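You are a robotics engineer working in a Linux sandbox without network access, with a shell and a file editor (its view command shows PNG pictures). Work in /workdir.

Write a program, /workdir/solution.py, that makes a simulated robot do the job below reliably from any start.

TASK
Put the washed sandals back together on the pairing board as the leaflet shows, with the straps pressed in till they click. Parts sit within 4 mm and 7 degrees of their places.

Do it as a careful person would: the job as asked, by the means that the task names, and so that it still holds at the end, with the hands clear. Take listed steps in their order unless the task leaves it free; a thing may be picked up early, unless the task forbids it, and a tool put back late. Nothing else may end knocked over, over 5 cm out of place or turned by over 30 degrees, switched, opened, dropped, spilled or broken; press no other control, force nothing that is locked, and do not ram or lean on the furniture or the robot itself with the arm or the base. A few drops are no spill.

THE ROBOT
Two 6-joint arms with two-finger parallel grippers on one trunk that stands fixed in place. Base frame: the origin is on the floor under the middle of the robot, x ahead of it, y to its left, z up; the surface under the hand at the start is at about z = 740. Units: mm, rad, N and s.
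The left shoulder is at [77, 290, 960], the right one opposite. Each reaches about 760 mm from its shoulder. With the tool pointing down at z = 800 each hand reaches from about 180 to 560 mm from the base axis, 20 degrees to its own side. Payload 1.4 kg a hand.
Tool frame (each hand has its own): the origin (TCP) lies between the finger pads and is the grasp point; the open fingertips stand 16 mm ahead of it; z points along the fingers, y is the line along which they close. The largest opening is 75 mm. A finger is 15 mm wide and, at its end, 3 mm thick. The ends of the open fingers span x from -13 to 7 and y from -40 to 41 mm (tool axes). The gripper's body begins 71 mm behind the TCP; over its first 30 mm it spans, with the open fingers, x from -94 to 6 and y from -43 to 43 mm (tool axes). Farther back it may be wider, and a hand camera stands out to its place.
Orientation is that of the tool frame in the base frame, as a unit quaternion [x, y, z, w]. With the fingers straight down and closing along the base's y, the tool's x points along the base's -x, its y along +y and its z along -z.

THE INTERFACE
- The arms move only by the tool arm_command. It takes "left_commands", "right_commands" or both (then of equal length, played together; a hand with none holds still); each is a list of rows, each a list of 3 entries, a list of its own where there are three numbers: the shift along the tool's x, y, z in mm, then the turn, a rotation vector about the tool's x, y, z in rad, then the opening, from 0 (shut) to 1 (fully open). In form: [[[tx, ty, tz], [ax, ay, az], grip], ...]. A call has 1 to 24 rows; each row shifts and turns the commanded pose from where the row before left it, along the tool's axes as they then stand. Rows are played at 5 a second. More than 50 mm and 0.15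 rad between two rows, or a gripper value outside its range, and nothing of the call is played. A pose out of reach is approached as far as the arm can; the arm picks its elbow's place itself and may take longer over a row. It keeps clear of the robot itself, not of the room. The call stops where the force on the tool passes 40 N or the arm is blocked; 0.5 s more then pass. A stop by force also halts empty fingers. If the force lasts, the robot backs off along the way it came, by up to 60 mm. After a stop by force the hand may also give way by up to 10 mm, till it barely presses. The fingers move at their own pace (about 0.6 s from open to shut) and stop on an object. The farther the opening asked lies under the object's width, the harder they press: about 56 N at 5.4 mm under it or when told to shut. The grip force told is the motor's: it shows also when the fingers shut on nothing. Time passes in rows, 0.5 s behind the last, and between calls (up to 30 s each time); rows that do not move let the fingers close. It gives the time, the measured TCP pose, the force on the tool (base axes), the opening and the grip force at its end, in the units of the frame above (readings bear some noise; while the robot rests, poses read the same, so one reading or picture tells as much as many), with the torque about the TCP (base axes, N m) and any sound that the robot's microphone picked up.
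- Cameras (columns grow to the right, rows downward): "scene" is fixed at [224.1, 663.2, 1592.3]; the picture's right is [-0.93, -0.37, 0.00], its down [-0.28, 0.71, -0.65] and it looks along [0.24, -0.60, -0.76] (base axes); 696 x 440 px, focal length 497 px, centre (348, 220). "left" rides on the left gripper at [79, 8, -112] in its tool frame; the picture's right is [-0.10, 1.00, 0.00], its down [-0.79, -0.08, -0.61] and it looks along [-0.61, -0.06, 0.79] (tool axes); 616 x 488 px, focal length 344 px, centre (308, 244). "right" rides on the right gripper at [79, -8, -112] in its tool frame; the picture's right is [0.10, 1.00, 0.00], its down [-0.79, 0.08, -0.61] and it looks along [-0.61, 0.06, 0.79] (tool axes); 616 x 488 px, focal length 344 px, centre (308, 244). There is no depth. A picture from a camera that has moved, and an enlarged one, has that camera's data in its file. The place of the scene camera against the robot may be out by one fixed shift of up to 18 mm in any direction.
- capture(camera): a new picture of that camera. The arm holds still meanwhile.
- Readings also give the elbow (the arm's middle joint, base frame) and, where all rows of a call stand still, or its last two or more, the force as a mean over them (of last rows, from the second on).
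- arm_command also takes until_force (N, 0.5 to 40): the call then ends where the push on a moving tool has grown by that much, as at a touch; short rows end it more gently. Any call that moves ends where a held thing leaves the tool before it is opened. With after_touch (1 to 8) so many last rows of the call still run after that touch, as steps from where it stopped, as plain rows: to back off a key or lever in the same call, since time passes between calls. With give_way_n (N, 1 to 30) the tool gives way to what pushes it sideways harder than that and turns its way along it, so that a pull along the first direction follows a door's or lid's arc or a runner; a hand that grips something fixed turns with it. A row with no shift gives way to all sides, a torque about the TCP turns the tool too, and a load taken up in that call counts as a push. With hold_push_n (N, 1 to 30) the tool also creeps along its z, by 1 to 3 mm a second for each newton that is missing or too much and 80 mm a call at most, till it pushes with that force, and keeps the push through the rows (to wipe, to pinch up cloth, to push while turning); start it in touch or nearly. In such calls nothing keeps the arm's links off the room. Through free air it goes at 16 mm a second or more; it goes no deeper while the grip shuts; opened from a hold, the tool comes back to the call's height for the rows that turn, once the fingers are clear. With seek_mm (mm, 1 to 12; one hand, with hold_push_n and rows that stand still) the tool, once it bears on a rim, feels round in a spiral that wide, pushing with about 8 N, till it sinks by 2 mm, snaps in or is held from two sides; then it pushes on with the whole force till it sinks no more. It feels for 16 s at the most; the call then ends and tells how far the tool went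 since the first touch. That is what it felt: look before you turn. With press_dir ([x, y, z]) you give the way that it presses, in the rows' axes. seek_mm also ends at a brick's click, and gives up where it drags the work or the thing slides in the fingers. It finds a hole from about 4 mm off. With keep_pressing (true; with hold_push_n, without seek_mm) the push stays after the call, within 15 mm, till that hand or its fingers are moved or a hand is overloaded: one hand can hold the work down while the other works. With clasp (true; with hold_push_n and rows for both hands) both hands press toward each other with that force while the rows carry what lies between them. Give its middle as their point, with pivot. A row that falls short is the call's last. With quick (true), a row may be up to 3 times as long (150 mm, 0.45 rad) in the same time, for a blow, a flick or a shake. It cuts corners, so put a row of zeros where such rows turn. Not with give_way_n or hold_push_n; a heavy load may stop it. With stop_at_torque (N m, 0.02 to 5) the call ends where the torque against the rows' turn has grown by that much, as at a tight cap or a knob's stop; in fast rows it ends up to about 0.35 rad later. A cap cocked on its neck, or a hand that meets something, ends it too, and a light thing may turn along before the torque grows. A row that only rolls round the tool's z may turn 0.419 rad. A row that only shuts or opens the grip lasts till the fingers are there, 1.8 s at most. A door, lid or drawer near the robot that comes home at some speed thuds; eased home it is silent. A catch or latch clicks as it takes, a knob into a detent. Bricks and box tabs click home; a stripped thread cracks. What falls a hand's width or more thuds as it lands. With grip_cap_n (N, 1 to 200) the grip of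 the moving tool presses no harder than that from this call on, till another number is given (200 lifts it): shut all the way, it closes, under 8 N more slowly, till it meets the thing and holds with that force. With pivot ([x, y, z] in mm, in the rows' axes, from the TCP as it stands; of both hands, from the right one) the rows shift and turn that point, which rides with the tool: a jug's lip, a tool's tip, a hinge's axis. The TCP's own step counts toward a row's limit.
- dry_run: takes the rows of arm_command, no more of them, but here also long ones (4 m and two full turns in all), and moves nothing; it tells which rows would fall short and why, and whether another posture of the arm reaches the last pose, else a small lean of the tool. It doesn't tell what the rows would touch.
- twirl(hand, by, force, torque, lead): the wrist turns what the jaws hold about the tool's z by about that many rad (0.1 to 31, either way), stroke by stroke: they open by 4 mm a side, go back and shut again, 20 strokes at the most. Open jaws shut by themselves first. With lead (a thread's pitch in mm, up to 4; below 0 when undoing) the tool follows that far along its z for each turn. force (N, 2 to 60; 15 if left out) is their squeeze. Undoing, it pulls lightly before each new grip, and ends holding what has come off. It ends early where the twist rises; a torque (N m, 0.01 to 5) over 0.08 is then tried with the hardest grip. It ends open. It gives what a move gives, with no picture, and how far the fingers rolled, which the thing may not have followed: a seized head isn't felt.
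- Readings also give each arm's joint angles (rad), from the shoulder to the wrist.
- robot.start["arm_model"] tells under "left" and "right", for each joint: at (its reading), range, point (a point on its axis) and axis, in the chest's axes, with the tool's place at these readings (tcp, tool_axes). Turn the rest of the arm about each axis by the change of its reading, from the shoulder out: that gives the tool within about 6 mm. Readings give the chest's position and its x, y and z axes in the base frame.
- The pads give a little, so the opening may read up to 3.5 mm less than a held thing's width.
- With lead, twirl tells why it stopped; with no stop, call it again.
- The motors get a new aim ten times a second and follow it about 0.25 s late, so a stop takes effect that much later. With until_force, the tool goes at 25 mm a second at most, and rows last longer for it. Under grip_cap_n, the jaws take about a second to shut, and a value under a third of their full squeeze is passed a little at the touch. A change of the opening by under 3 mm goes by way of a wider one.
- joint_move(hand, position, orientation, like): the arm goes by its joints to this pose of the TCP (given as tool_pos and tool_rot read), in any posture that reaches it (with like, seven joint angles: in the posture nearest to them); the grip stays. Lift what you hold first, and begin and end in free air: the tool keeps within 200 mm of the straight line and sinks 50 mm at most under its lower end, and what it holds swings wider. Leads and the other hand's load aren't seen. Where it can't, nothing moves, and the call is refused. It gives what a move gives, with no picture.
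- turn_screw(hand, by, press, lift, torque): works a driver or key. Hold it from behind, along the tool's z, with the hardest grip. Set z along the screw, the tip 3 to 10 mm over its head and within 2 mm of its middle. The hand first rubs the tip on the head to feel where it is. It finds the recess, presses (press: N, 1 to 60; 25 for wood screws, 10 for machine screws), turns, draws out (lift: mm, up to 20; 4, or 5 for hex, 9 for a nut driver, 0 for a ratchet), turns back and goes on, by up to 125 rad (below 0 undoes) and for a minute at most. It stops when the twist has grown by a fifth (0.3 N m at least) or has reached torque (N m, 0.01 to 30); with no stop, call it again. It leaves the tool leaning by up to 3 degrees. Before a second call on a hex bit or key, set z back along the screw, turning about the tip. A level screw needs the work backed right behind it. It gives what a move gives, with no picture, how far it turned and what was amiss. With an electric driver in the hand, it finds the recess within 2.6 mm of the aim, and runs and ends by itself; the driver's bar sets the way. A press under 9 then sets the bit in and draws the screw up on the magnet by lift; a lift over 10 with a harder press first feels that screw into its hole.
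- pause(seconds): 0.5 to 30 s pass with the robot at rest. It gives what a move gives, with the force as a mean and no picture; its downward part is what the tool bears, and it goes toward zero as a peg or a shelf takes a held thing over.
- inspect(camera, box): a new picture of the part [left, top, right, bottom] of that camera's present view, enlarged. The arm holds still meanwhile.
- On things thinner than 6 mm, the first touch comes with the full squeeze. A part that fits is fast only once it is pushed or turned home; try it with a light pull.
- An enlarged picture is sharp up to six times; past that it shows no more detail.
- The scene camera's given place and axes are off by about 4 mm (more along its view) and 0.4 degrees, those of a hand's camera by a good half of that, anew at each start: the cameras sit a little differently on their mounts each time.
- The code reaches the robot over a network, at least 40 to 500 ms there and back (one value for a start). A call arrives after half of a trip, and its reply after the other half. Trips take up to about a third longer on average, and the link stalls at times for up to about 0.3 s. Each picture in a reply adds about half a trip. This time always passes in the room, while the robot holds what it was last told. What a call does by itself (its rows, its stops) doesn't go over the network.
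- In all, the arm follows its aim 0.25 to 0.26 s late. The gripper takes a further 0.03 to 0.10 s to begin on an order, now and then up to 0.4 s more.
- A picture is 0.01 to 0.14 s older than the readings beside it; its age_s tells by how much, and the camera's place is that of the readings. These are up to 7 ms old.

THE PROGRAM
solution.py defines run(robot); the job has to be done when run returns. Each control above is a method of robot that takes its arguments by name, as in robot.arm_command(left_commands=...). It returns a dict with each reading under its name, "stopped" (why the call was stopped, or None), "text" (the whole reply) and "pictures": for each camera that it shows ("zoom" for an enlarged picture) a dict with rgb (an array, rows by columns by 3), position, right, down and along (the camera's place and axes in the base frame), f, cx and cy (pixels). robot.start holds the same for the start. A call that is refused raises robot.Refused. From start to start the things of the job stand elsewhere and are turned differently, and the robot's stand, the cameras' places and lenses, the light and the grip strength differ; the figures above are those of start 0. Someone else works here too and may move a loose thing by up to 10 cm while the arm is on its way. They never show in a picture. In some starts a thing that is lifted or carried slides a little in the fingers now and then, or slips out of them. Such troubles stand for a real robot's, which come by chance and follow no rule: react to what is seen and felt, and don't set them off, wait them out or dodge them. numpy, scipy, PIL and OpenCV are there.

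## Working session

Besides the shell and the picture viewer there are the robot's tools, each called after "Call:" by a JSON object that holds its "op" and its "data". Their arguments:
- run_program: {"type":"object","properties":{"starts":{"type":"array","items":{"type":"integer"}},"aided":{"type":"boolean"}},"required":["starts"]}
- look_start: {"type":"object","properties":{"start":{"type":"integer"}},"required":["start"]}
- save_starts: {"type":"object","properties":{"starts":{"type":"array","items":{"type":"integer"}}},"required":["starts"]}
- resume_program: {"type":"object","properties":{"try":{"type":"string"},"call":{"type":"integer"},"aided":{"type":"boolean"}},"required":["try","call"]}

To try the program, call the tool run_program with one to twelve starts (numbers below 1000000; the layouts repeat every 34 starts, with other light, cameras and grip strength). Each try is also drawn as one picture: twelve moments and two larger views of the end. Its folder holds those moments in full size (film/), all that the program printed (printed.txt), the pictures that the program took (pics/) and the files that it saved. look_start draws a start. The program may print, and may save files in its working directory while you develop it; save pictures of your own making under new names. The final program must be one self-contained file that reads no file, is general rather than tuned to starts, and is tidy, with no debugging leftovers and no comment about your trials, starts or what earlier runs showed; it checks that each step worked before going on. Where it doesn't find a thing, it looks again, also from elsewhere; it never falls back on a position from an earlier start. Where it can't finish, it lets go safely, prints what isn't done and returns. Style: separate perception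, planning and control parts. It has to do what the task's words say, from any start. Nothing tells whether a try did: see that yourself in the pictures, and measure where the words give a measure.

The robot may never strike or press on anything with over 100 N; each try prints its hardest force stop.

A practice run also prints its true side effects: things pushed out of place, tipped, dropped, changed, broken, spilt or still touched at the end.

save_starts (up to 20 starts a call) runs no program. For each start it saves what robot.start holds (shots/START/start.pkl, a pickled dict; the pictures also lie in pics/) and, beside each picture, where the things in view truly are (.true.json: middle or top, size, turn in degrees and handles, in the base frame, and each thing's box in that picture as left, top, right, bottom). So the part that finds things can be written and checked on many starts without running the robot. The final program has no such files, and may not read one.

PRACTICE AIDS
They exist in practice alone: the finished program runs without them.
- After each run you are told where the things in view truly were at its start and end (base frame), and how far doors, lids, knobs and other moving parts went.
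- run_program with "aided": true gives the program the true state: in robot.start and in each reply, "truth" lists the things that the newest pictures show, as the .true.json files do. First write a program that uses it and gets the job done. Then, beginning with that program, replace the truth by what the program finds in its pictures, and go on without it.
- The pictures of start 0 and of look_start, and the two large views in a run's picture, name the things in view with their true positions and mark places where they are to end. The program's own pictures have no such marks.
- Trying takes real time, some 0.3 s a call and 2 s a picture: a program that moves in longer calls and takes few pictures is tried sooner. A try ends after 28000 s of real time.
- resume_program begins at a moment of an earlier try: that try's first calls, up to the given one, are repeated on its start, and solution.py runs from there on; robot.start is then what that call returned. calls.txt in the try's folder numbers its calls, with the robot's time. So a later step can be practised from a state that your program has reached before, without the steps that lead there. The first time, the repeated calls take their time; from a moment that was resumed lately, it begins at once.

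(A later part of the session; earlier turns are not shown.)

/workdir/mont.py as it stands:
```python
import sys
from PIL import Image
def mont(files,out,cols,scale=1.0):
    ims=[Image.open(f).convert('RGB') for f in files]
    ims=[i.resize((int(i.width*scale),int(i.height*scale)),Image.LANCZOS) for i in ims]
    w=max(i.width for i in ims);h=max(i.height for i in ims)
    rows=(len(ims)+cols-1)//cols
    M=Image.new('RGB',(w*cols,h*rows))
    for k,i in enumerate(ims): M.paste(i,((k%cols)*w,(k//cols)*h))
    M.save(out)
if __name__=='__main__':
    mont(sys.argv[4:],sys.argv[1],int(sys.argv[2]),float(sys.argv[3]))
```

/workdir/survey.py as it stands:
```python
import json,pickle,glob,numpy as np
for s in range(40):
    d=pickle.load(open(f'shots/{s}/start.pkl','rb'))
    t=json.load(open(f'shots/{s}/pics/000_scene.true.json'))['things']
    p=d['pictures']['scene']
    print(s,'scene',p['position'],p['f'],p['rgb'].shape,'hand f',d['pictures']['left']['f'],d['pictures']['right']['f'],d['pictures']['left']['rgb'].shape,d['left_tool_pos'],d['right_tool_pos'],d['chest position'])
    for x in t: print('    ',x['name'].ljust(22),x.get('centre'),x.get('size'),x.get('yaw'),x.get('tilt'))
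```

View /workdir/tmp/a.png

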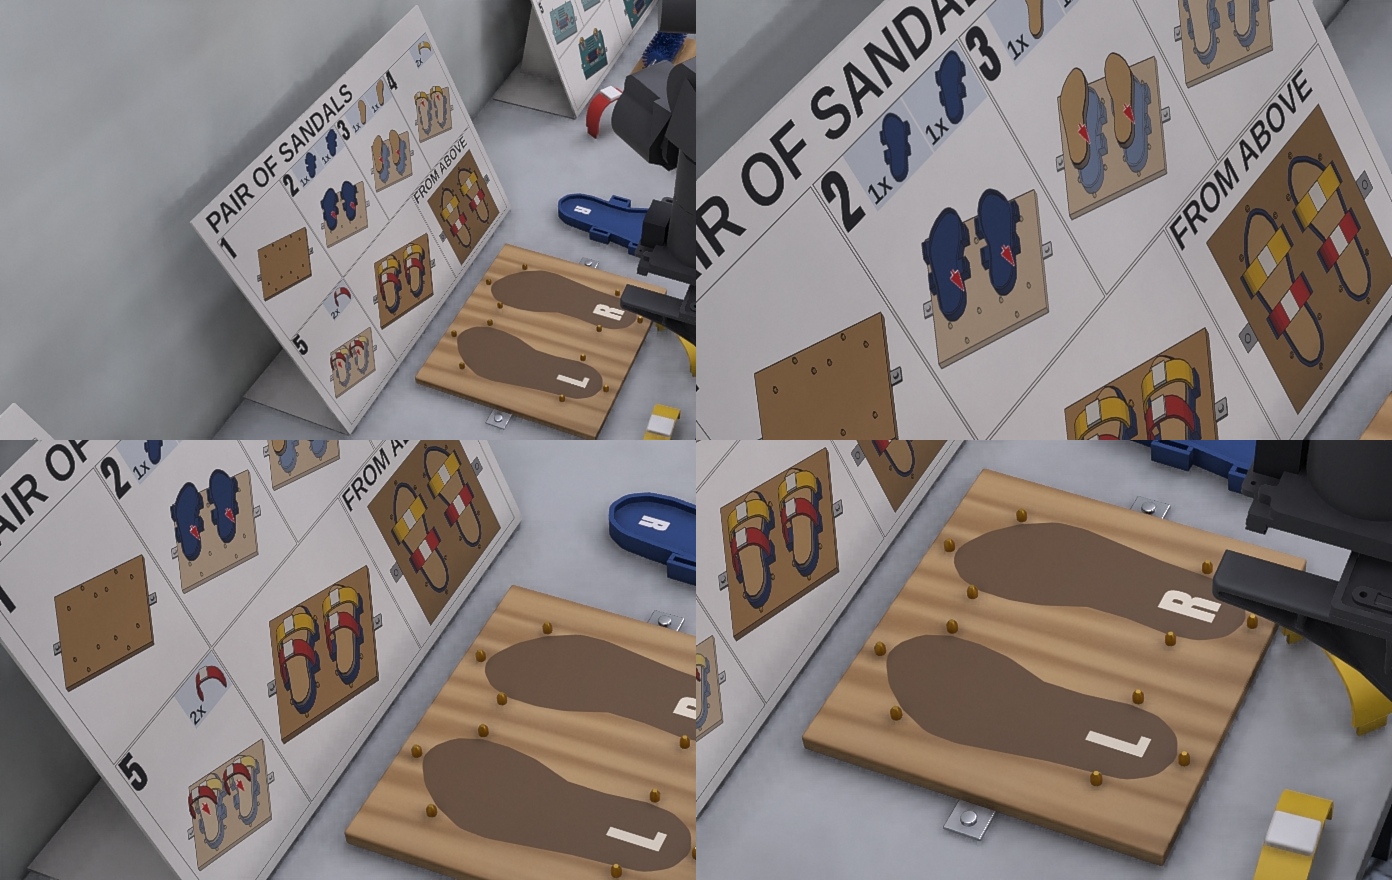

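View /workdir/tmp/b.png

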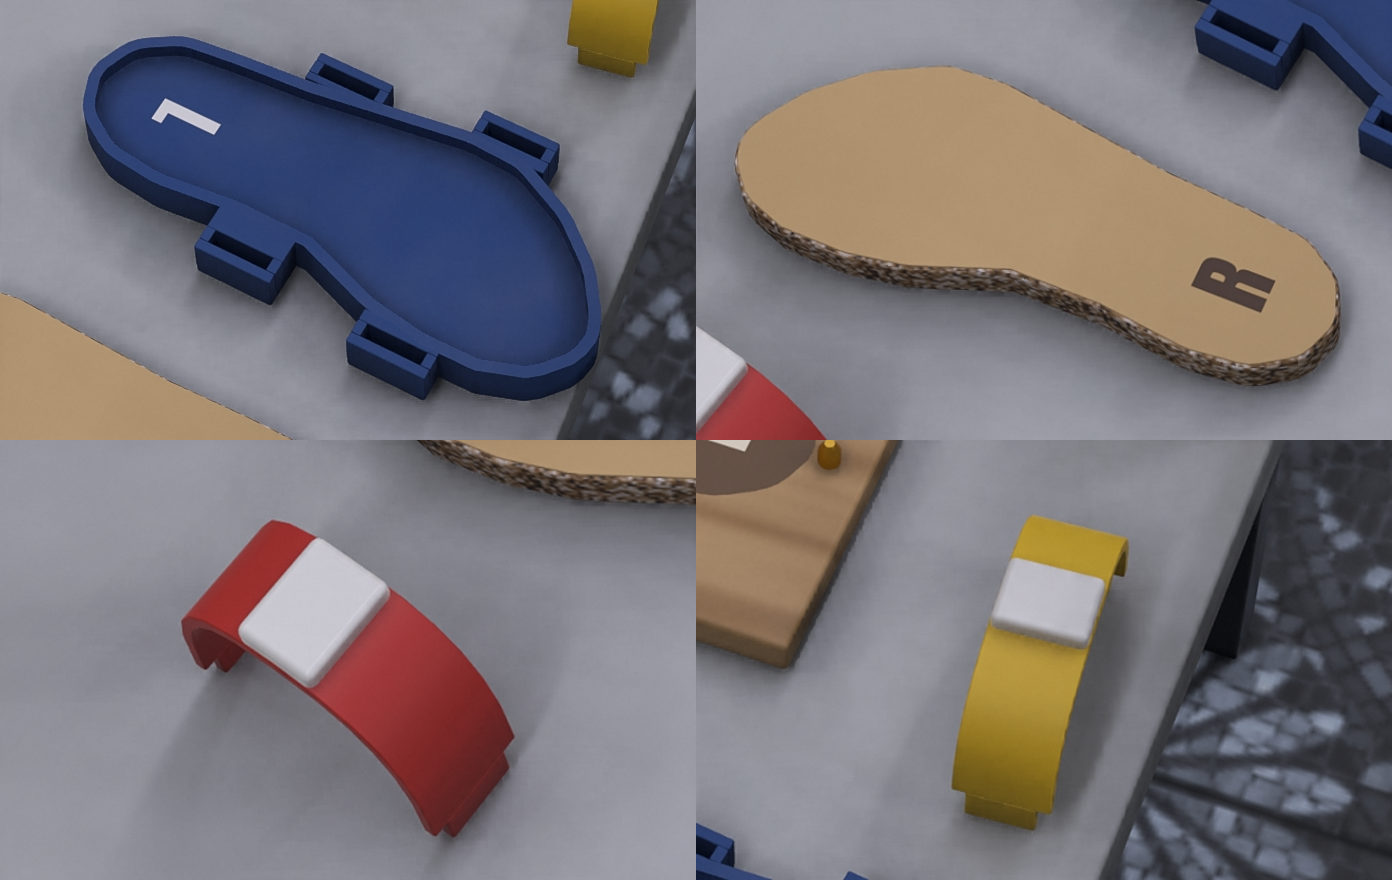

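View /workdir/tmp/c.png

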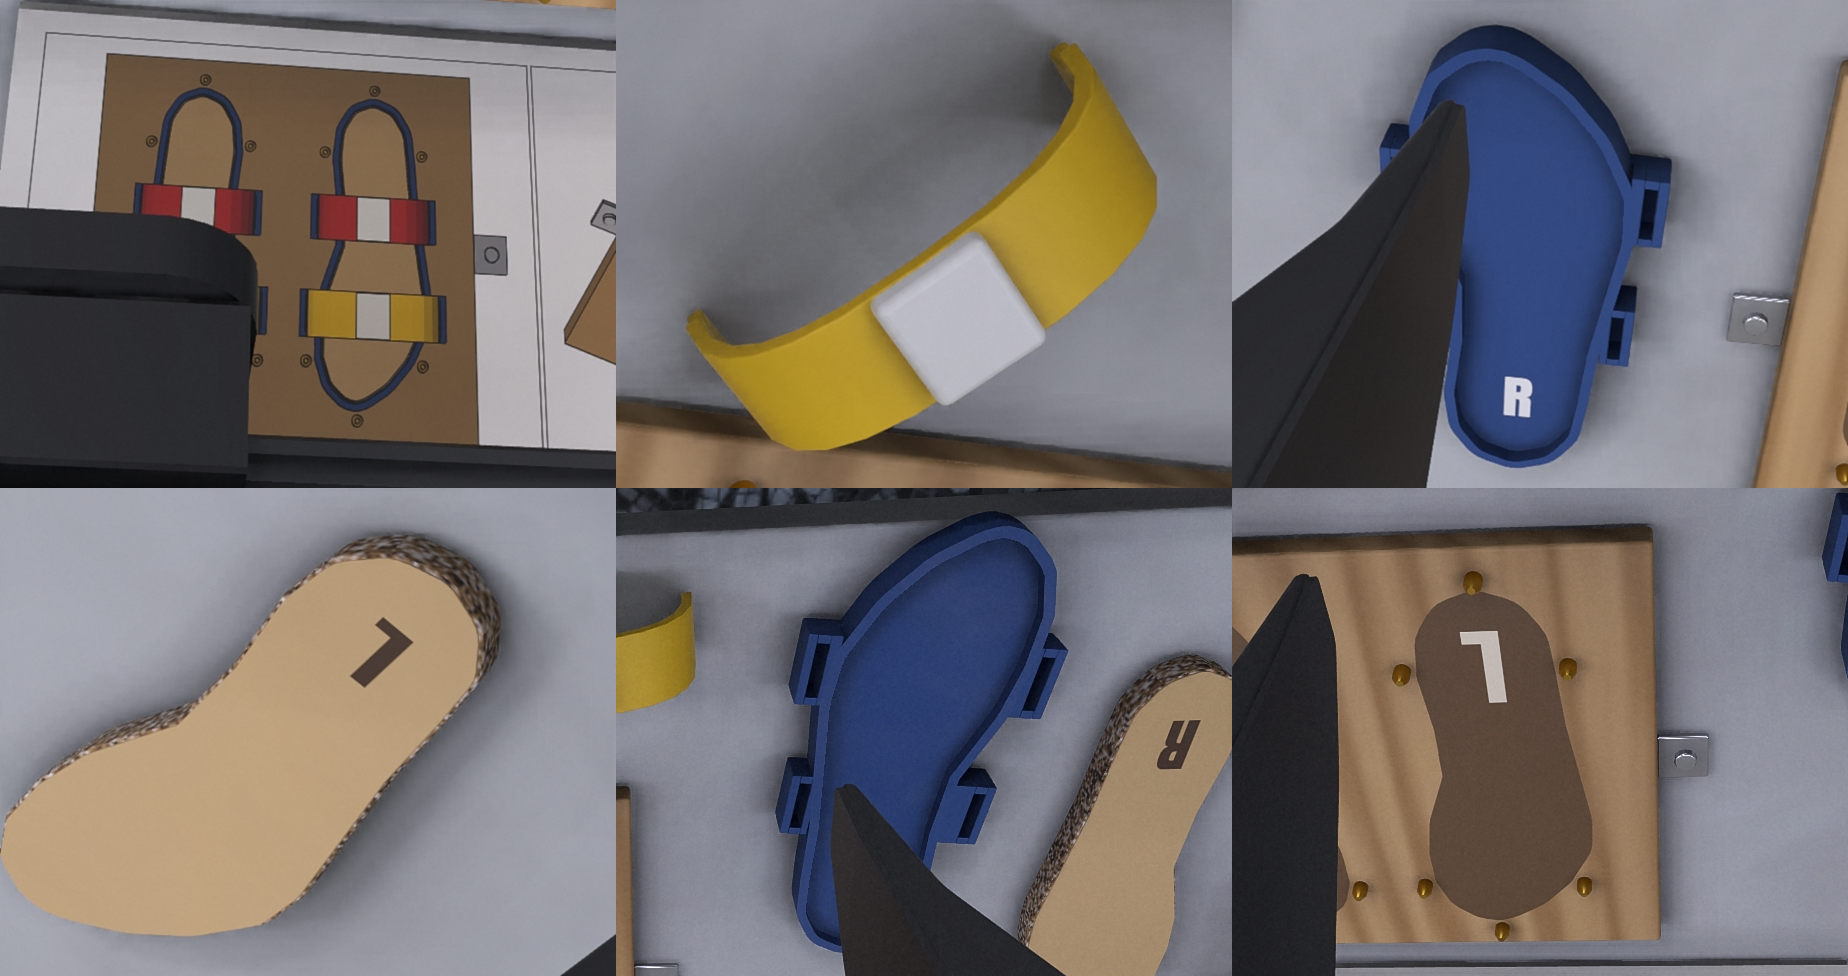

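View /workdir/runs/004_start0/film.png

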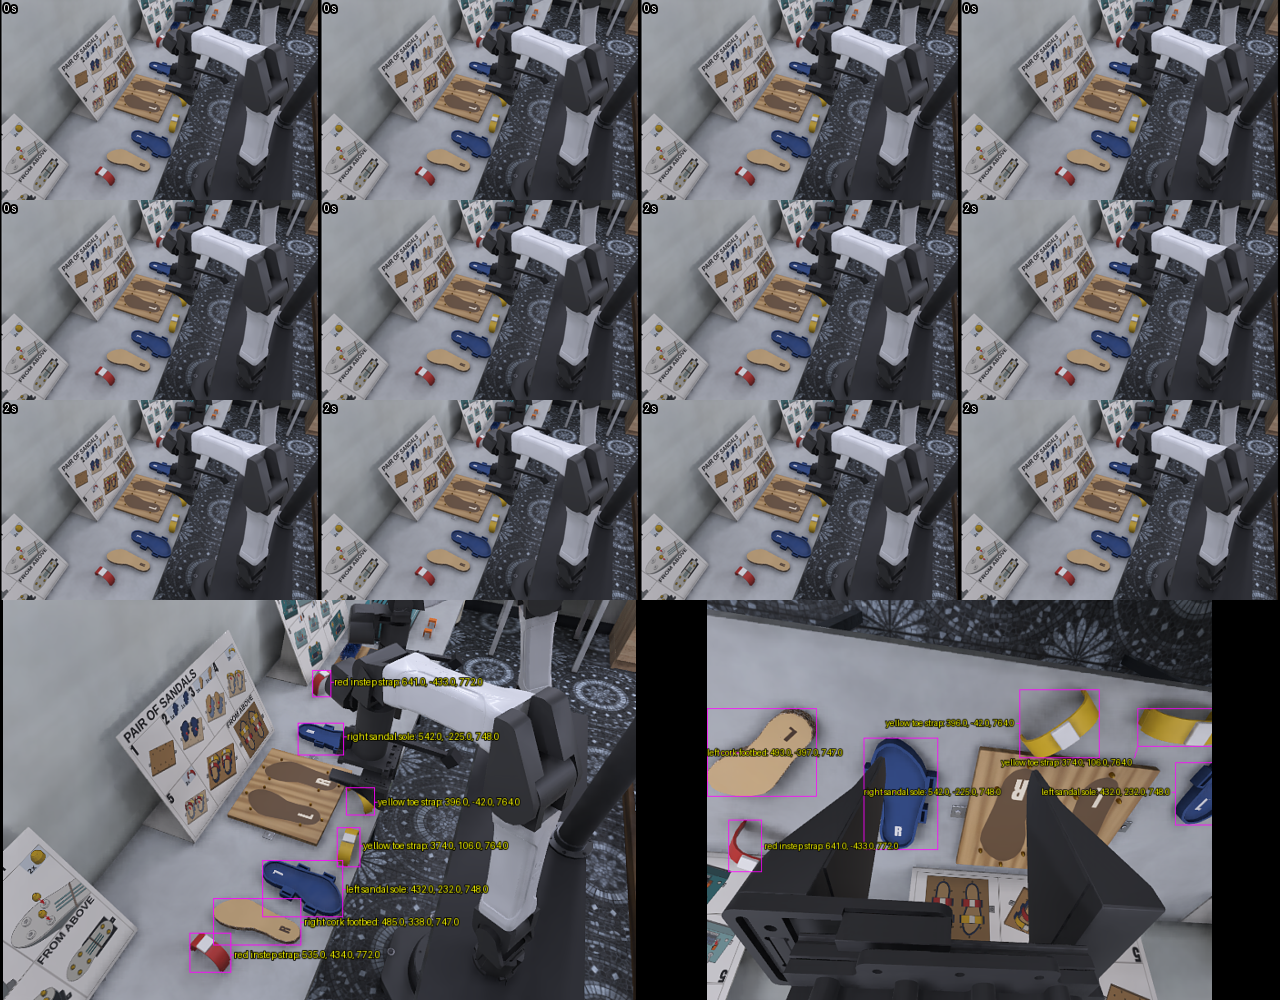

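```bash
cd /workdir
cat > solution.py <<'E'
import numpy as np, pickle, time
from scipy.spatial.transform import Rotation as Rot
def run(robot):
    log=[]
    def cmd(**k):
        t=time.time()
        r=robot.arm_command(**k)
        print(round(time.time()-t,2), r['clock'], r['stopped'], r['left_tool_pos'], r['left_tool_rot'], r['left_joint angles'], r['left_contact_force'], list(r['pictures'].keys()))
        return r
    z=[[0,0,0],[0,0,0],1]
    r=cmd(left_commands=[z]); print(r['text']); print(r.keys())
    r=cmd(left_commands=[[[-30,40,10],[0,0,0],1]]*4)
    def look():
        p=robot.start['pictures']['scene']
        R=Rot.from_quat(r['left_tool_rot']).as_matrix()
        d=np.array(r['left_tool_pos'])+R@[-10,0,-80]-p['position']
        u=p['cx']+p['f']*d@p['right']/(d@p['along']); v=p['cy']+p['f']*d@p['down']/(d@p['along'])
        robot.inspect(camera='scene',box=[int(u-130),int(v-90),int(u+130),int(v+90)])
        c=robot.capture(camera='left'); return c
    c=look(); print(c['text'], c.keys())
    for i in range(8): r=cmd(left_commands=[[[1,0,0],[0,0,0],1]])
    for i in range(12): r=cmd(left_commands=[[[-1,0,0],[0,0,0],1]])
    for i in range(12): r=cmd(left_commands=[[[0,-1,0],[0,0,0],1]])
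    for i in range(12): r=cmd(left_commands=[[[0,0,-1],[0,0,0],1]])
    r=cmd(left_commands=[[[0,0,0],[0,0,0.13],0.37]]*6); look()
    r=cmd(left_commands=[[[0,0,0],[0,0,0.13],0.0]]*6); look()
    r=cmd(left_commands=[[[0,0,0],[0,0,-0.13],1.0]]*24); look()
    r=cmd(left_commands=[[[0,0,0],[0,0,0.13],1.0]]*12)
    r=cmd(left_commands=[[[-8,0,0],[0,-0.13,0],1.0]]*10); look()
    d=robot.dry_run(left_commands=[[[0,0,400],[0,0,0],1.0]]); print(d)
    d=robot.dry_run(left_commands=[[[0,0,10],[0,0,0],1.0]]); print(d)
E
```

```text
(no output)
```

Call:
{"op": "run_program", "data": {"starts": [0]}}

```text
start 0: the program crashed; ended at 1 s after 2 calls; force stops 0; side effects: none; picture: runs/005_start0/film.png
truly, at the start (base frame, mm): left sandal sole middle [432.0, 232.0, 748.0], turned 174.0 degrees; left cork footbed middle [493.0, -397.0, 747.0], turned -46.0 degrees; right sandal sole middle [542.0, -225.0, 748.0], turned 178.0 degrees; right cork footbed middle [485.0, 338.0, 747.0], turned 0.0 degrees; yellow toe strap middle [374.0, 106.0, 764.0], turned 4.0 degrees; red instep strap middle [535.0, 434.0, 772.0], turned -102.0 degrees; yellow toe strap middle [396.0, -42.0, 764.0], turned -131.0 degrees; red instep strap middle [641.0, -433.0, 772.0], turned 150.0 degrees
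truly, at the end (base frame, mm): left sandal sole middle [432.0, 232.0, 748.0], turned 174.0 degrees; left cork footbed middle [493.0, -397.0, 747.0], turned -46.0 degrees; right sandal sole middle [542.0, -225.0, 748.0], turned 178.0 degrees; right cork footbed middle [485.0, 338.0, 747.0], turned 0.0 degrees; yellow toe strap middle [374.0, 106.0, 764.0], turned 4.0 degrees; red instep strap middle [535.0, 434.0, 772.0], turned -102.0 degrees; yellow toe strap middle [396.0, -42.0, 764.0], turned -131.0 degrees; red instep strap middle [641.0, -433.0, 772.0], turned 150.0 degrees
0.35 0.8 None [312.1, 122.3, 986.2] [0.003, 1.0, -0.001, 0.002] [0.541, 0.278, 0.0, 1.484, 1.375, 1.571, 0.536] [-0.4, -0.4, -0.3] []
clock: 0.8
left_tool_pos: [312.1, 122.3, 986.2]
left_tool_rot: [0.003, 1.0, -0.001, 0.002]
left_contact_force: [-0.4, -0.4, -0.3]
left_mean force: [0.0, 0.06, 0.04]
left_ft_torque: [0.01, -0.01, -0.01]
left_gripper_width: 75.1
left_grip_force: 0.0
left_joint angles: [0.541, 0.278, 0.0, 1.484, 1.375, 1.571, 0.536]
left_elbow: [138.8, 251.9, 1214.1]
right_tool_pos: [354.6, -172.3, 959.2]
right_tool_rot: [-0.003, 1.0, 0.005, 0.001]
right_contact_force: [0.0, -0.1, 0.0]
right_mean force: [0.02, -0.09, -0.14]
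right_ft_torque: [0.01, 0.01, 0.0]
right_gripper_width: 75.1
right_grip_force: 0.0
right_joint angles: [0.358, 0.342, 0.0, 1.506, 1.29, 1.562, 0.353]
right_elbow: [162.1, -262.0, 1209.2]
left joints allow a turn about the tool's z of: [2.793, -1.571]
chest position: [0.2, 0.1, 960.1]
chest axes: [[1.0, 0.0, 0.0], [0.0, 1.0, 0.0], [0.0, 0.0, 1.0]]
dict_keys(['stopped', 'text', 'clock', 'left_tool_pos', 'left_tool_rot', 'left_contact_force', 'left_mean force', 'left_ft_torque', 'left_gripper_width', 'left_grip_force', 'left_joint angles', 'left_elbow', 'right_tool_pos', 'right_tool_rot', 'right_contact_force', 'right_mean force', 'right_ft_torque', 'right_gripper_width', 'right_grip_force', 'right_joint angles', 'right_elbow', "left joints allow a turn about the tool's z of", 'chest position', 'chest axes', 'pictures'])
Traceback (most recent call last):
  File "solution.py", line 12, in run
    r=cmd(left_commands=[[[-30,40,10],[0,0,0],1]]*4)
  File "solution.py", line 7, in cmd
    r=robot.arm_command(**k)
Refused: row 1 steps farther than a row can; nothing moved
```

```bash
cd /workdir; ls runs/005_start0/pics
```

```text
000_left.json
000_left.png
000_right.json
000_right.png
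000_scene.json
000_scene.png
```

```bash
cd /workdir; sed -i 's/\[-30,40,10\]/[-28,38,10]/' solution.py; sed -i "s/, list(r\['pictures'\].keys()))/)/; s/; print(r\['text'\]); print(r.keys())//" solution.py
```

```text
(no output)
```

Call:
{"op": "run_program", "data": {"starts": [0], "aided": true}}

```text
start 0: the program ran to its end; ended at 52 s after 63 calls; force stops 0; side effects: none; picture: runs/006_start0/film.png
truly, at the start (base frame, mm): left sandal sole middle [432.0, 232.0, 748.0], turned 174.0 degrees; left cork footbed middle [493.0, -397.0, 747.0], turned -46.0 degrees; right sandal sole middle [542.0, -225.0, 748.0], turned 178.0 degrees; right cork footbed middle [485.0, 338.0, 747.0], turned 0.0 degrees; yellow toe strap middle [374.0, 106.0, 764.0], turned 4.0 degrees; red instep strap middle [535.0, 434.0, 772.0], turned -102.0 degrees; yellow toe strap middle [396.0, -42.0, 764.0], turned -131.0 degrees; red instep strap middle [641.0, -433.0, 772.0], turned 150.0 degrees
truly, at the end (base frame, mm): left sandal sole middle [432.0, 232.0, 748.0], turned 174.0 degrees; left cork footbed middle [493.0, -397.0, 747.0], turned -46.0 degrees; right sandal sole middle [542.0, -225.0, 748.0], turned 178.0 degrees; right cork footbed middle [485.0, 338.0, 747.0], turned 0.0 degrees; yellow toe strap middle [374.0, 106.0, 764.0], turned 4.0 degrees; red instep strap middle [535.0, 434.0, 772.0], turned -102.0 degrees; yellow toe strap middle [396.0, -42.0, 764.0], turned -131.0 degrees; red instep strap middle [641.0, -433.0, 772.0], turned 150.0 degrees; leaflet middle [774.0, 9.0, 883.0], turned -90.0 degrees
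ilt': 0, 'foot_top_z': [740.0, 754.0]}, {'name': 'right sandal sole', 'centre': [542.0, -225.0, 748.0], 'size': [192.0, 95.0, 16.0], 'yaw': 178.0, 'tilt': 0, 'foot_top_z': [740.0, 756.0]}, {'name': 'right cork footbed', 'centre': [485.0, 338.0, 747.0], 'size': [183.0, 66.0, 14.0], 'yaw': 0.0, 'tilt': 0, 'foot_top_z': [740.0, 754.0]}, {'name': 'yellow toe strap', 'centre': [374.0, 106.0, 764.0], 'size': [28.0, 87.0, 48.0], 'yaw': 4.0, 'tilt': 0, 'foot_top_z': [740.0, 788.0]}, {'name': 'red instep strap', 'centre': [535.0, 434.0, 772.0], 'size': [28.0, 75.0, 64.0], 'yaw': -102.0, 'tilt': 0, 'foot_top_z': [740.0, 804.0]}, {'name': 'yellow toe strap', 'centre': [396.0, -42.0, 764.0], 'size': [28.0, 87.0, 48.0], 'yaw': -131.0, 'tilt': 0, 'foot_top_z': [740.0, 788.0]}, {'name': 'red instep strap', 'centre': [641.0, -433.0, 772.0], 'size': [28.0, 75.0, 64.0], 'yaw': 150.0, 'tilt': 0, 'foot_top_z': [740.0, 804.0]}, {'name': 'leaflet', 'centre': [774.0, 9.0, 883.0], 'size': [420.0, 145.0, 287.0], 'yaw': -90.0, 'tilt': 0, 'foot_top_z': [740.0, 1027.0]}], 'pictures': {}}
{'stopped': None, 'text': 'every row is in reach', 'every row is in reach': '', 'truth': [{'name': 'left sandal sole', 'centre': [432.0, 232.0, 748.0], 'size': [193.0, 95.0, 16.0], 'yaw': 174.0, 'tilt': 0, 'foot_top_z': [740.0, 756.0]}, {'name': 'left cork footbed', 'centre': [493.0, -397.0, 747.0], 'size': [183.0, 66.0, 14.0], 'yaw': -46.0, 'tilt': 0, 'foot_top_z': [740.0, 754.0]}, {'name': 'right sandal sole', 'centre': [542.0, -225.0, 748.0], 'size': [192.0, 95.0, 16.0], 'yaw': 178.0, 'tilt': 0, 'foot_top_z': [740.0, 756.0]}, {'name': 'right cork footbed', 'centre': [485.0, 338.0, 747.0], 'size': [183.0, 66.0, 14.0], 'yaw': 0.0, 'tilt': 0, 'foot_top_z': [740.0, 754.0]}, {'name': 'yellow toe strap', 'centre': [374.0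, 106.0, 764.0], 'size': [28.0, 87.0, 48.0], 'yaw': 4.0, 'tilt': 0, 'foot_top_z': [740.0, 788.0]}, {'name': 'red instep strap', 'centre': [535.0, 434.0, 772.0], 'size': [28.0, 75.0, 64.0], 'yaw': -102.0, 'tilt': 0, 'foot_top_z': [740.0, 804.0]}, {'name': 'yellow toe strap', 'centre': [396.0, -42.0, 764.0], 'size': [28.0, 87.0, 48.0], 'yaw': -131.0, 'tilt': 0, 'foot_top_z': [740.0, 788.0]}, {'name': 'red instep strap', 'centre': [641.0, -433.0, 772.0], 'size': [28.0, 75.0, 64.0], 'yaw': 150.0, 'tilt': 0, 'foot_top_z': [740.0, 804.0]}, {'name': 'leaflet', 'centre': [774.0, 9.0, 883.0], 'size': [420.0, 145.0, 287.0], 'yaw': -90.0, 'tilt': 0, 'foot_top_z': [740.0, 1027.0]}], 'pictures': {}}
```

```bash
cd /workdir; ls runs/006_start0/pics; python3 mont.py tmp/a.png 3 0.9 runs/006_start0/pics/*zoom.png;  python3 mont.py tmp/b.png 3 0.9 runs/006_start0/pics/*left.png
```

```text
000_left.json
000_left.png
000_right.json
000_right.png
000_scene.json
000_scene.png
003_zoom.json
003_zoom.png
004_left.json
004_left.png
057_zoom.json
057_zoom.png
058_left.json
058_left.png
060_zoom.json
060_zoom.png
061_left.json
061_left.png
064_zoom.json
064_zoom.png
065_left.json
065_left.png
069_zoom.json
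069_zoom.png
070_left.json
070_left.png
```

```bash
cd /workdir; cut -c1-330 runs/006_start0/printed.txt | sed 's/None //; s/, 0.0,/,/'
```

```text
0.35 0.8 [312.1, 122.3, 986.2] [0.003, 1.0, -0.001, 0.002] [0.541, 0.278, 1.484, 1.375, 1.571, 0.536] [-0.4, -0.4, -0.3]
0.5 2.2 [417.4, 271.3, 949.7] [-0.014, 1.0, 0.003, -0.001] [0.07, 0.518, 1.29, 1.335, 1.576, 0.098] [-2.5, 0.8, -2.0]
taken dict_keys(['stopped', 'text', 'taken', 'truth', 'pictures'])
0.28 3.2 [419.0, 274.9, 949.9] [-0.001, 1.0, 0.003, 0.0] [0.065, 0.522, 1.285, 1.335, 1.576, 0.066] [-3.2, 0.8, -1.5]
0.26 3.9 [419.0, 274.6, 949.9] [-0.001, 1.0, 0.003, 0.001] [0.065, 0.522, 1.285, 1.335, 1.576, 0.066] [-2.2, 0.5, -1.5]
0.27 4.7 [419.1, 274.8, 949.9] [-0.001, 1.0, 0.003, 0.001] [0.065, 0.52, 1.285, 1.335, 1.576, 0.066] [-2.6, 0.2, -1.3]
0.26 5.5 [419.0, 274.7, 949.8] [-0.001, 1.0, 0.003, 0.001] [0.065, 0.52, 1.286, 1.333, 1.576, 0.066] [-1.3, 1.2, 0.1]
0.42 6.3 [419.6, 274.6, 949.7] [-0.001, 1.0, 0.002, 0.003] [0.065, 0.52, 1.286, 1.33, 1.576, 0.066] [2.7, -0.1, 0.8]
0.29 7.0 [419.8, 274.3, 949.4] [-0.001, 1.0, 0.002, 0.003] [0.065, 0.52, 1.288, 1.328, 1.576, 0.066] [2.4, -0.7, 1.8]
0.29 7.8 [418.1, 274.7, 947.1] [-0.001, 1.0, 0.002, -0.001] [0.065, 0.52, 1.299, 1.325, 1.576, 0.066] [2.2, -0.3, 1.7]
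0.27 8.6 [417.2, 274.8, 946.3] [-0.001, 1.0, 0.002, -0.002] [0.065, 0.518, 1.304, 1.323, 1.576, 0.066] [3.0, 0.1, 2.0]
0.27 9.3 [417.2, 274.7, 946.2] [-0.001, 1.0, 0.002, -0.002] [0.065, 0.518, 1.304, 1.323, 1.576, 0.066] [2.6, 0.0, -0.2]
0.28 10.1 [417.3, 274.5, 946.3] [-0.001, 1.0, 0.002, -0.002] [0.065, 0.52, 1.302, 1.323, 1.576, 0.066] [0.1, 0.0, -0.9]
0.27 10.9 [417.3, 274.5, 946.3] [-0.001, 1.0, 0.002, -0.002] [0.065, 0.52, 1.302, 1.325, 1.576, 0.066] [-0.5, 0.5, -1.0]
0.47 11.6 [417.4, 274.7, 946.3] [-0.001, 1.0, 0.002, -0.002] [0.065, 0.52, 1.302, 1.325, 1.576, 0.066] [-2.1, -0.9, -0.4]
0.27 12.4 [417.5, 274.6, 946.3] [-0.001, 1.0, 0.002, -0.002] [0.065, 0.52, 1.3, 1.325, 1.576, 0.066] [-3.3, 1.1, -1.4]
0.27 13.2 [418.2, 274.8, 946.7] [-0.001, 1.0, 0.002, -0.001] [0.065, 0.522, 1.299, 1.325, 1.576, 0.066] [-4.5, 0.2, -1.4]
0.34 14.0 [419.0, 274.3, 947.4] [0.0, 1.0, 0.002, 0.001] [0.066, 0.522, 1.293, 1.325, 1.574, 0.066] [-5.5, 1.4, -2.2]
0.29 14.8 [420.5, 274.4, 948.2] [-0.001, 1.0, 0.002, 0.003] [0.065, 0.524, 1.286, 1.325, 1.576, 0.066] [-4.8, 0.4, -2.0]
0.32 15.5 [422.6, 274.3, 948.6] [-0.001, 1.0, 0.002, 0.004] [0.065, 0.529, 1.278, 1.326, 1.574, 0.066] [-4.8, 0.5, -1.1]
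0.35 16.3 [423.0, 274.6, 948.7] [-0.001, 1.0, 0.002, 0.005] [0.065, 0.529, 1.276, 1.326, 1.574, 0.066] [-4.6, 0.9, -1.9]
0.48 17.1 [425.8, 274.6, 948.3] [-0.001, 1.0, 0.002, 0.007] [0.063, 0.538, 1.265, 1.326, 1.574, 0.066] [-5.1, 0.8, -1.5]
0.27 17.8 [426.4, 274.3, 948.3] [-0.001, 1.0, 0.002, 0.007] [0.065, 0.539, 1.262, 1.326, 1.574, 0.066] [-4.6, 0.8, -2.0]
0.27 18.6 [427.9, 273.4, 948.6] [0.0, 1.0, 0.002, 0.009] [0.066, 0.543, 1.255, 1.328, 1.574, 0.066] [-4.9, 0.8, -2.6]
0.3 19.4 [428.0, 273.4, 948.7] [0.0, 1.0, 0.002, 0.009] [0.066, 0.543, 1.253, 1.328, 1.574, 0.066] [-5.2, 0.2, -0.7]
0.34 20.1 [428.0, 273.0, 948.8] [0.001, 1.0, 0.002, 0.009] [0.068, 0.543, 1.253, 1.328, 1.574, 0.066] [-4.9, -0.2, -1.8]
0.3 20.9 [427.9, 272.7, 949.0] [0.001, 1.0, 0.002, 0.009] [0.068, 0.543, 1.253, 1.328, 1.574, 0.066] [-4.1, 0.7, -1.9]
0.28 21.7 [428.0, 272.6, 949.0] [0.001, 1.0, 0.002, 0.009] [0.068, 0.543, 1.253, 1.328, 1.574, 0.066] [-4.0, 1.0, -0.4]
0.48 22.4 [428.1, 272.4, 948.9] [0.002, 1.0, 0.002, 0.009] [0.07, 0.543, 1.253, 1.328, 1.574, 0.066] [-3.8, 1.6, -1.8]
0.3 23.2 [428.0, 271.4, 948.9] [0.003, 1.0, 0.002, 0.009] [0.072, 0.543, 1.251, 1.328, 1.574, 0.066] [-4.1, 0.0, -1.8]
0.27 24.0 [427.9, 269.7, 948.9] [0.003, 1.0, 0.002, 0.009] [0.077, 0.543, 1.251, 1.328, 1.574, 0.068] [-3.8, 0.2, -1.7]
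0.26 24.8 [427.7, 268.8, 948.8] [0.003, 1.0, 0.001, 0.01] [0.079, 0.543, 1.251, 1.328, 1.574, 0.07] [-3.1, -0.1, -1.1]
0.28 25.5 [427.9, 267.6, 949.0] [0.003, 1.0, 0.001, 0.01] [0.08, 0.543, 1.251, 1.328, 1.574, 0.073] [-2.9, 0.3, -1.1]
0.27 26.3 [427.8, 266.8, 949.1] [0.004, 1.0, 0.001, 0.01] [0.084, 0.545, 1.251, 1.328, 1.574, 0.075] [-2.5, 0.5, -0.8]
0.29 27.1 [427.7, 265.9, 948.7] [0.004, 1.0, 0.001, 0.01] [0.086, 0.545, 1.251, 1.328, 1.574, 0.077] [-3.4, 1.0, -0.6]
0.45 27.8 [427.6, 265.8, 948.8] [0.004, 1.0, 0.001, 0.009] [0.086, 0.545, 1.25, 1.33, 1.574, 0.077] [-5.1, 0.7, -2.1]
0.27 28.6 [427.5, 265.7, 949.8] [0.004, 1.0, 0.001, 0.009] [0.086, 0.545, 1.248, 1.333, 1.574, 0.077] [-4.9, 0.8, -1.3]
0.26 29.4 [428.0, 265.8, 951.1] [0.004, 1.0, 0.001, 0.01] [0.086, 0.545, 1.241, 1.337, 1.574, 0.077] [-4.9, 0.8, -1.8]
0.29 30.3 [427.5, 265.6, 951.5] [0.004, 1.0, 0.001, 0.008] [0.086, 0.546, 1.237, 1.342, 1.574, 0.077] [-3.9, 0.8, -1.6]
0.27 31.0 [427.8, 265.5, 953.2] [0.004, 1.0, 0.001, 0.008] [0.086, 0.546, 1.229, 1.349, 1.574, 0.077] [-4.4, 1.1, -1.8]
0.26 31.8 [428.7, 265.3, 954.7] [0.004, 1.0, 0.001, 0.01] [0.086, 0.548, 1.22, 1.354, 1.574, 0.079] [-4.9, 1.1, -1.8]
0.27 32.6 [428.3, 265.4, 955.5] [0.004, 1.0, 0.001, 0.009] [0.086, 0.55, 1.218, 1.358, 1.574, 0.079] [-6.2, 0.7, -0.8]
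0.46 33.3 [428.0, 265.4, 955.8] [0.004, 1.0, 0.001, 0.008] [0.086, 0.55, 1.216, 1.361, 1.574, 0.079] [-4.6, 1.8, -1.4]
0.3 34.2 [428.7, 265.1, 957.8] [0.004, 1.0, 0.001, 0.01] [0.087, 0.55, 1.208, 1.367, 1.574, 0.079] [-4.8, 0.6, -2.1]
0.27 35.0 [428.6, 265.0, 957.9] [0.004, 1.0, 0.001, 0.01] [0.087, 0.55, 1.208, 1.367, 1.574, 0.079] [-3.3, 1.5, -1.1]
0.3 35.9 [428.2, 265.1, 958.8] [0.004, 1.0, 0.001, 0.009] [0.087, 0.55, 1.203, 1.372, 1.574, 0.079] [-4.2, 0.5, -2.2]
0.31 36.7 [427.8, 265.1, 959.2] [0.004, 1.0, 0.001, 0.007] [0.087, 0.55, 1.201, 1.375, 1.574, 0.079] [-4.8, 0.4, -2.4]
0.71 38.6 [430.0, 263.8, 954.9] [0.366, 0.93, -0.003] [0.164, 0.546, 0.0, 1.229, 1.374, 1.574, -0.585] [4.3, 0.5, 1.3]
0.71 40.7 [427.8, 265.3, 955.3] [0.692, 0.722, -0.003, -0.008] [0.211, 0.429, 1.4, 1.33, 1.574, -1.319] [4.7, 0.5, 0.2]
1.95 46.2 [426.3, 259.8, 954.6] [-0.681, 0.732, 0.007, -0.005] [-0.009, 0.394, 1.452, 1.312, 1.574, 1.489] [3.7, 0.1, 0.6]
1.11 49.4 [427.4, 262.6, 960.4] [-0.022, 1.0, 0.001, 0.008] [0.087, 0.548, 1.199, 1.379, 1.574, 0.133] [-4.7, 1.0, -1.8]
0.94 52.0 [485.6, 262.0, 982.2] [0.001, 0.821, -0.005, 0.572] [0.126, -0.099, 2.388, -0.361, 1.679, 0.049] [2.7, 0.0, 0.1]
{'stopped': None, 'text': 'left hand would fall short: row 1 (row 1: the arm is stretched; short by 67.0 mm and 0.0 rad; no clear posture reaches the last pose from here)', 'left hand would fall short': 'row 1 (row 1: the arm is stretched; short by 67.0 mm and 0.0 rad; no clear posture reaches the last pose from here)', 'truth':
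{'stopped': None, 'text': 'every row is in reach', 'every row is in reach': '', 'truth': [{'name': 'left sandal sole', 'centre': [432.0, 232.0, 748.0], 'size': [193.0, 95.0, 16.0], 'yaw': 174.0, 'tilt': 0, 'foot_top_z': [740.0, 756.0]}, {'name': 'left cork footbed', 'centre': [493.0, -397.0, 747.0], 'size': [183.0, 66.0, 14.0], 
```

View /workdir/tmp/a.png

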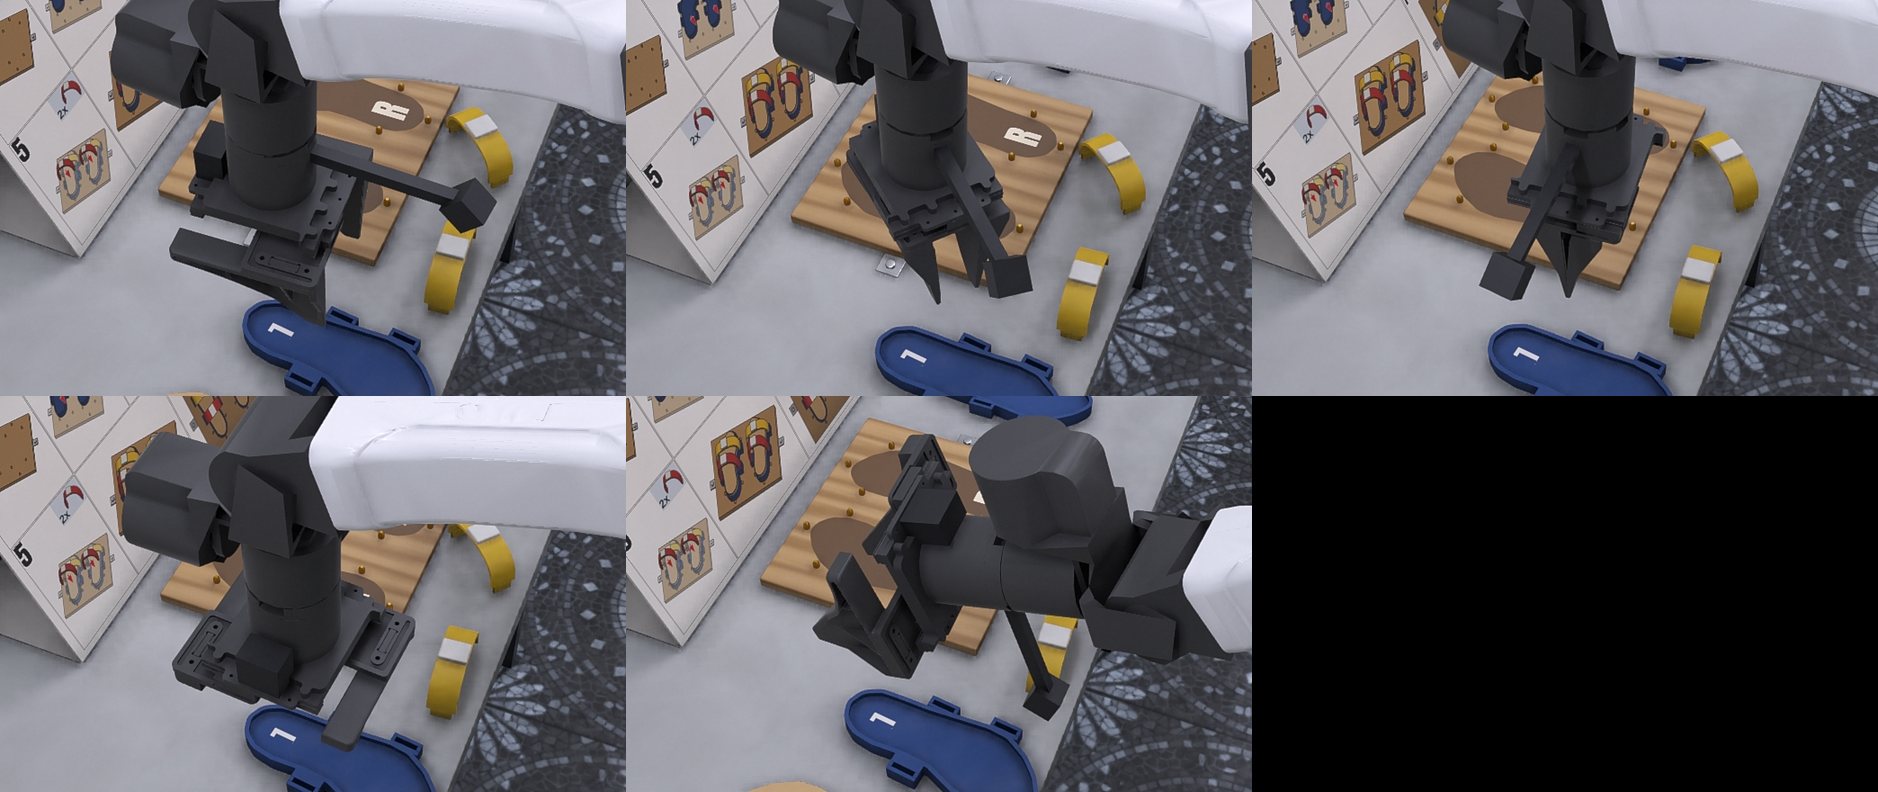

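View /workdir/tmp/b.png

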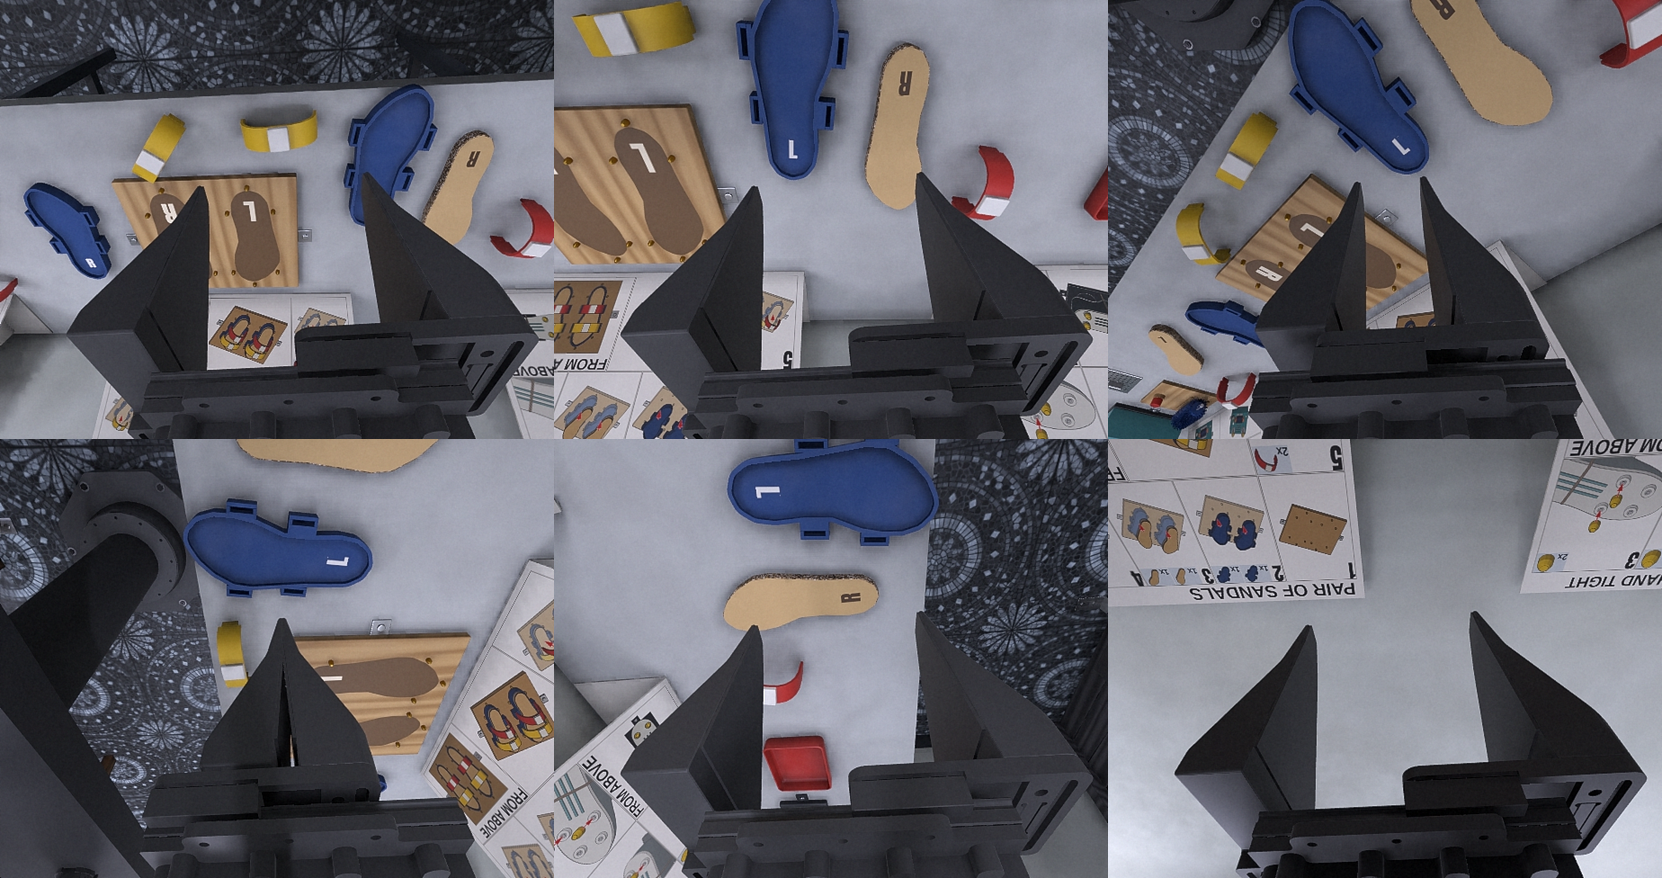

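```bash
cd /workdir; python3 mont.py tmp/a.png 5 0.55 $(for s in 2 3 4 5 7 8 9 10 12 14 15 17 19 21 22 25 29 30 31 38; do echo shots/$s/pics/000_scene.png; done); python3 survey.py | sed -n '175,265p' | grep -v -E "leaflet|tray|sieve|bung|draining|brush" | sed -E 's/\[(193|192|183|28).0, [0-9.]+, [0-9.]+\]//; s/\.0//g; s/ +/ /g; s/hand f.*//' | tr '\n' ';' | sed 's/sandal //g; s/cork //g; s/ toe strap//g; s/ instep strap//g'; echo; cat shots/*/pics/000_scene.true.json | grep -o '"foot_top_z": \[[0-9.]*' | sort | uniq -c
```

```text
 yellow [385, -111, 764] 21 0; red [409, -205, 772] -85 0;17 scene [ -41.5 1078.9 1574.5] 604.4 (440, 696, 3) ; left sole [436, 187, 748] 176 0; left footbed [330, -362, 747] -67 0; right sole [518, -281, 748] -166 0; right footbed [328, 393, 747] -113 0; yellow [290, 36, 764] 11 0; red [605, 336, 772] -66 0; yellow [292, -89, 764] 146 0; red [482, -494, 772] 99 0;18 scene [ -497.3 -1107.3 2006. ] 604.4 (440, 696, 3) ; left sole [484, 161, 748] -3 0; left footbed [367, -510, 747] -103 0; right sole [495, -275, 748] 4 0; right footbed [611, 279, 747] -176 0; yellow [349, 200, 764] 0 0; red [480, 422, 772] 141 0; yellow [329, -173, 764] 36 0; red [466, -387, 772] 16 0;19 scene [ -102.6 -1165.3 1558.6] 604.4 (440, 696, 3) ; left sole [426, 148, 748] -8 0; left footbed [417, -514, 747] -118 0; right sole [511, -310, 748] 7 0; right footbed [403, 360, 747] -81 0; yellow [338, 27, 764] -18 0; red [644, 164, 772] -34 0; yellow [358, -144, 764] 32 0; red [340, -334, 772] -25 0;20 scene [ 6.4 1047.8 1810. ] 604.4 (440, 696, 3) ; left sole [392, 331, 748] 146 0; left footbed [472, -302, 747] -171 0; right sole [424, -111, 748] -13 0; right footbed [469, 528, 747] 17 0; yellow [295, 37, 764] -169 0; red [550, 309, 772] -31 0; yellow [279, -69, 764] 9 0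; red [615, -158, 772] 115 0;21 scene [ -338.3 -1364.8 1825.7] 604.4 (440, 696, 3) ; left sole [458, 173, 748] 8 0; left footbed [438, -521, 747] 150 0; right sole [469, -299, 748] 89 0; right footbed [490, 385, 747] 20 0; yellow [357, -13, 764] -4 0; red [690, 290, 772] -24 0; yellow [348, -306, 764] -176 0; red [642, -362, 772] 178 0;22 scene [ 63.7 -690.9 1553.9] 545.1 (440, 696, 3) ; left sole [546, 137, 748] 3 0; left footbed [544, -470, 747] -172 0; right sole [546, -300, 748] 176 0; right footbed [546, 344, 747] 110 0; yellow [383, 216, 764] 145 0; red [703, 230, 772] 155 0; yellow [380, -142, 764] 175 0; red [374, -290, 772] -149 0;23 scene [ 36.7 744.5 1423.6] 526.9 (440, 696, 3) ; left sole [548, 266, 748] -14 0; left footbed [442, -390, 747] 98 0; right sole [454, -176, 748] 0 0; right footbed [465, 441, 747] 29 0; yellow [393, 81, 764] 160 0; red [624, 452, 772] -80 0; yellow [415, -50, 764] -11 0; red [639, -337, 772] 123 0;24 scene [-196.5 781.2 1852.6] 604.4 (440, 696, 3) ; left sole [480, 219, 748] -12 0; left footbed [429, -423, 747] 161 0; right sole [522, -240, 748] 161 0; right footbed [450, 441, 747] 48 0;
    381 "foot_top_z": [740.0
     10 "foot_top_z": [748.0
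     10 "foot_top_z": [749.0
```

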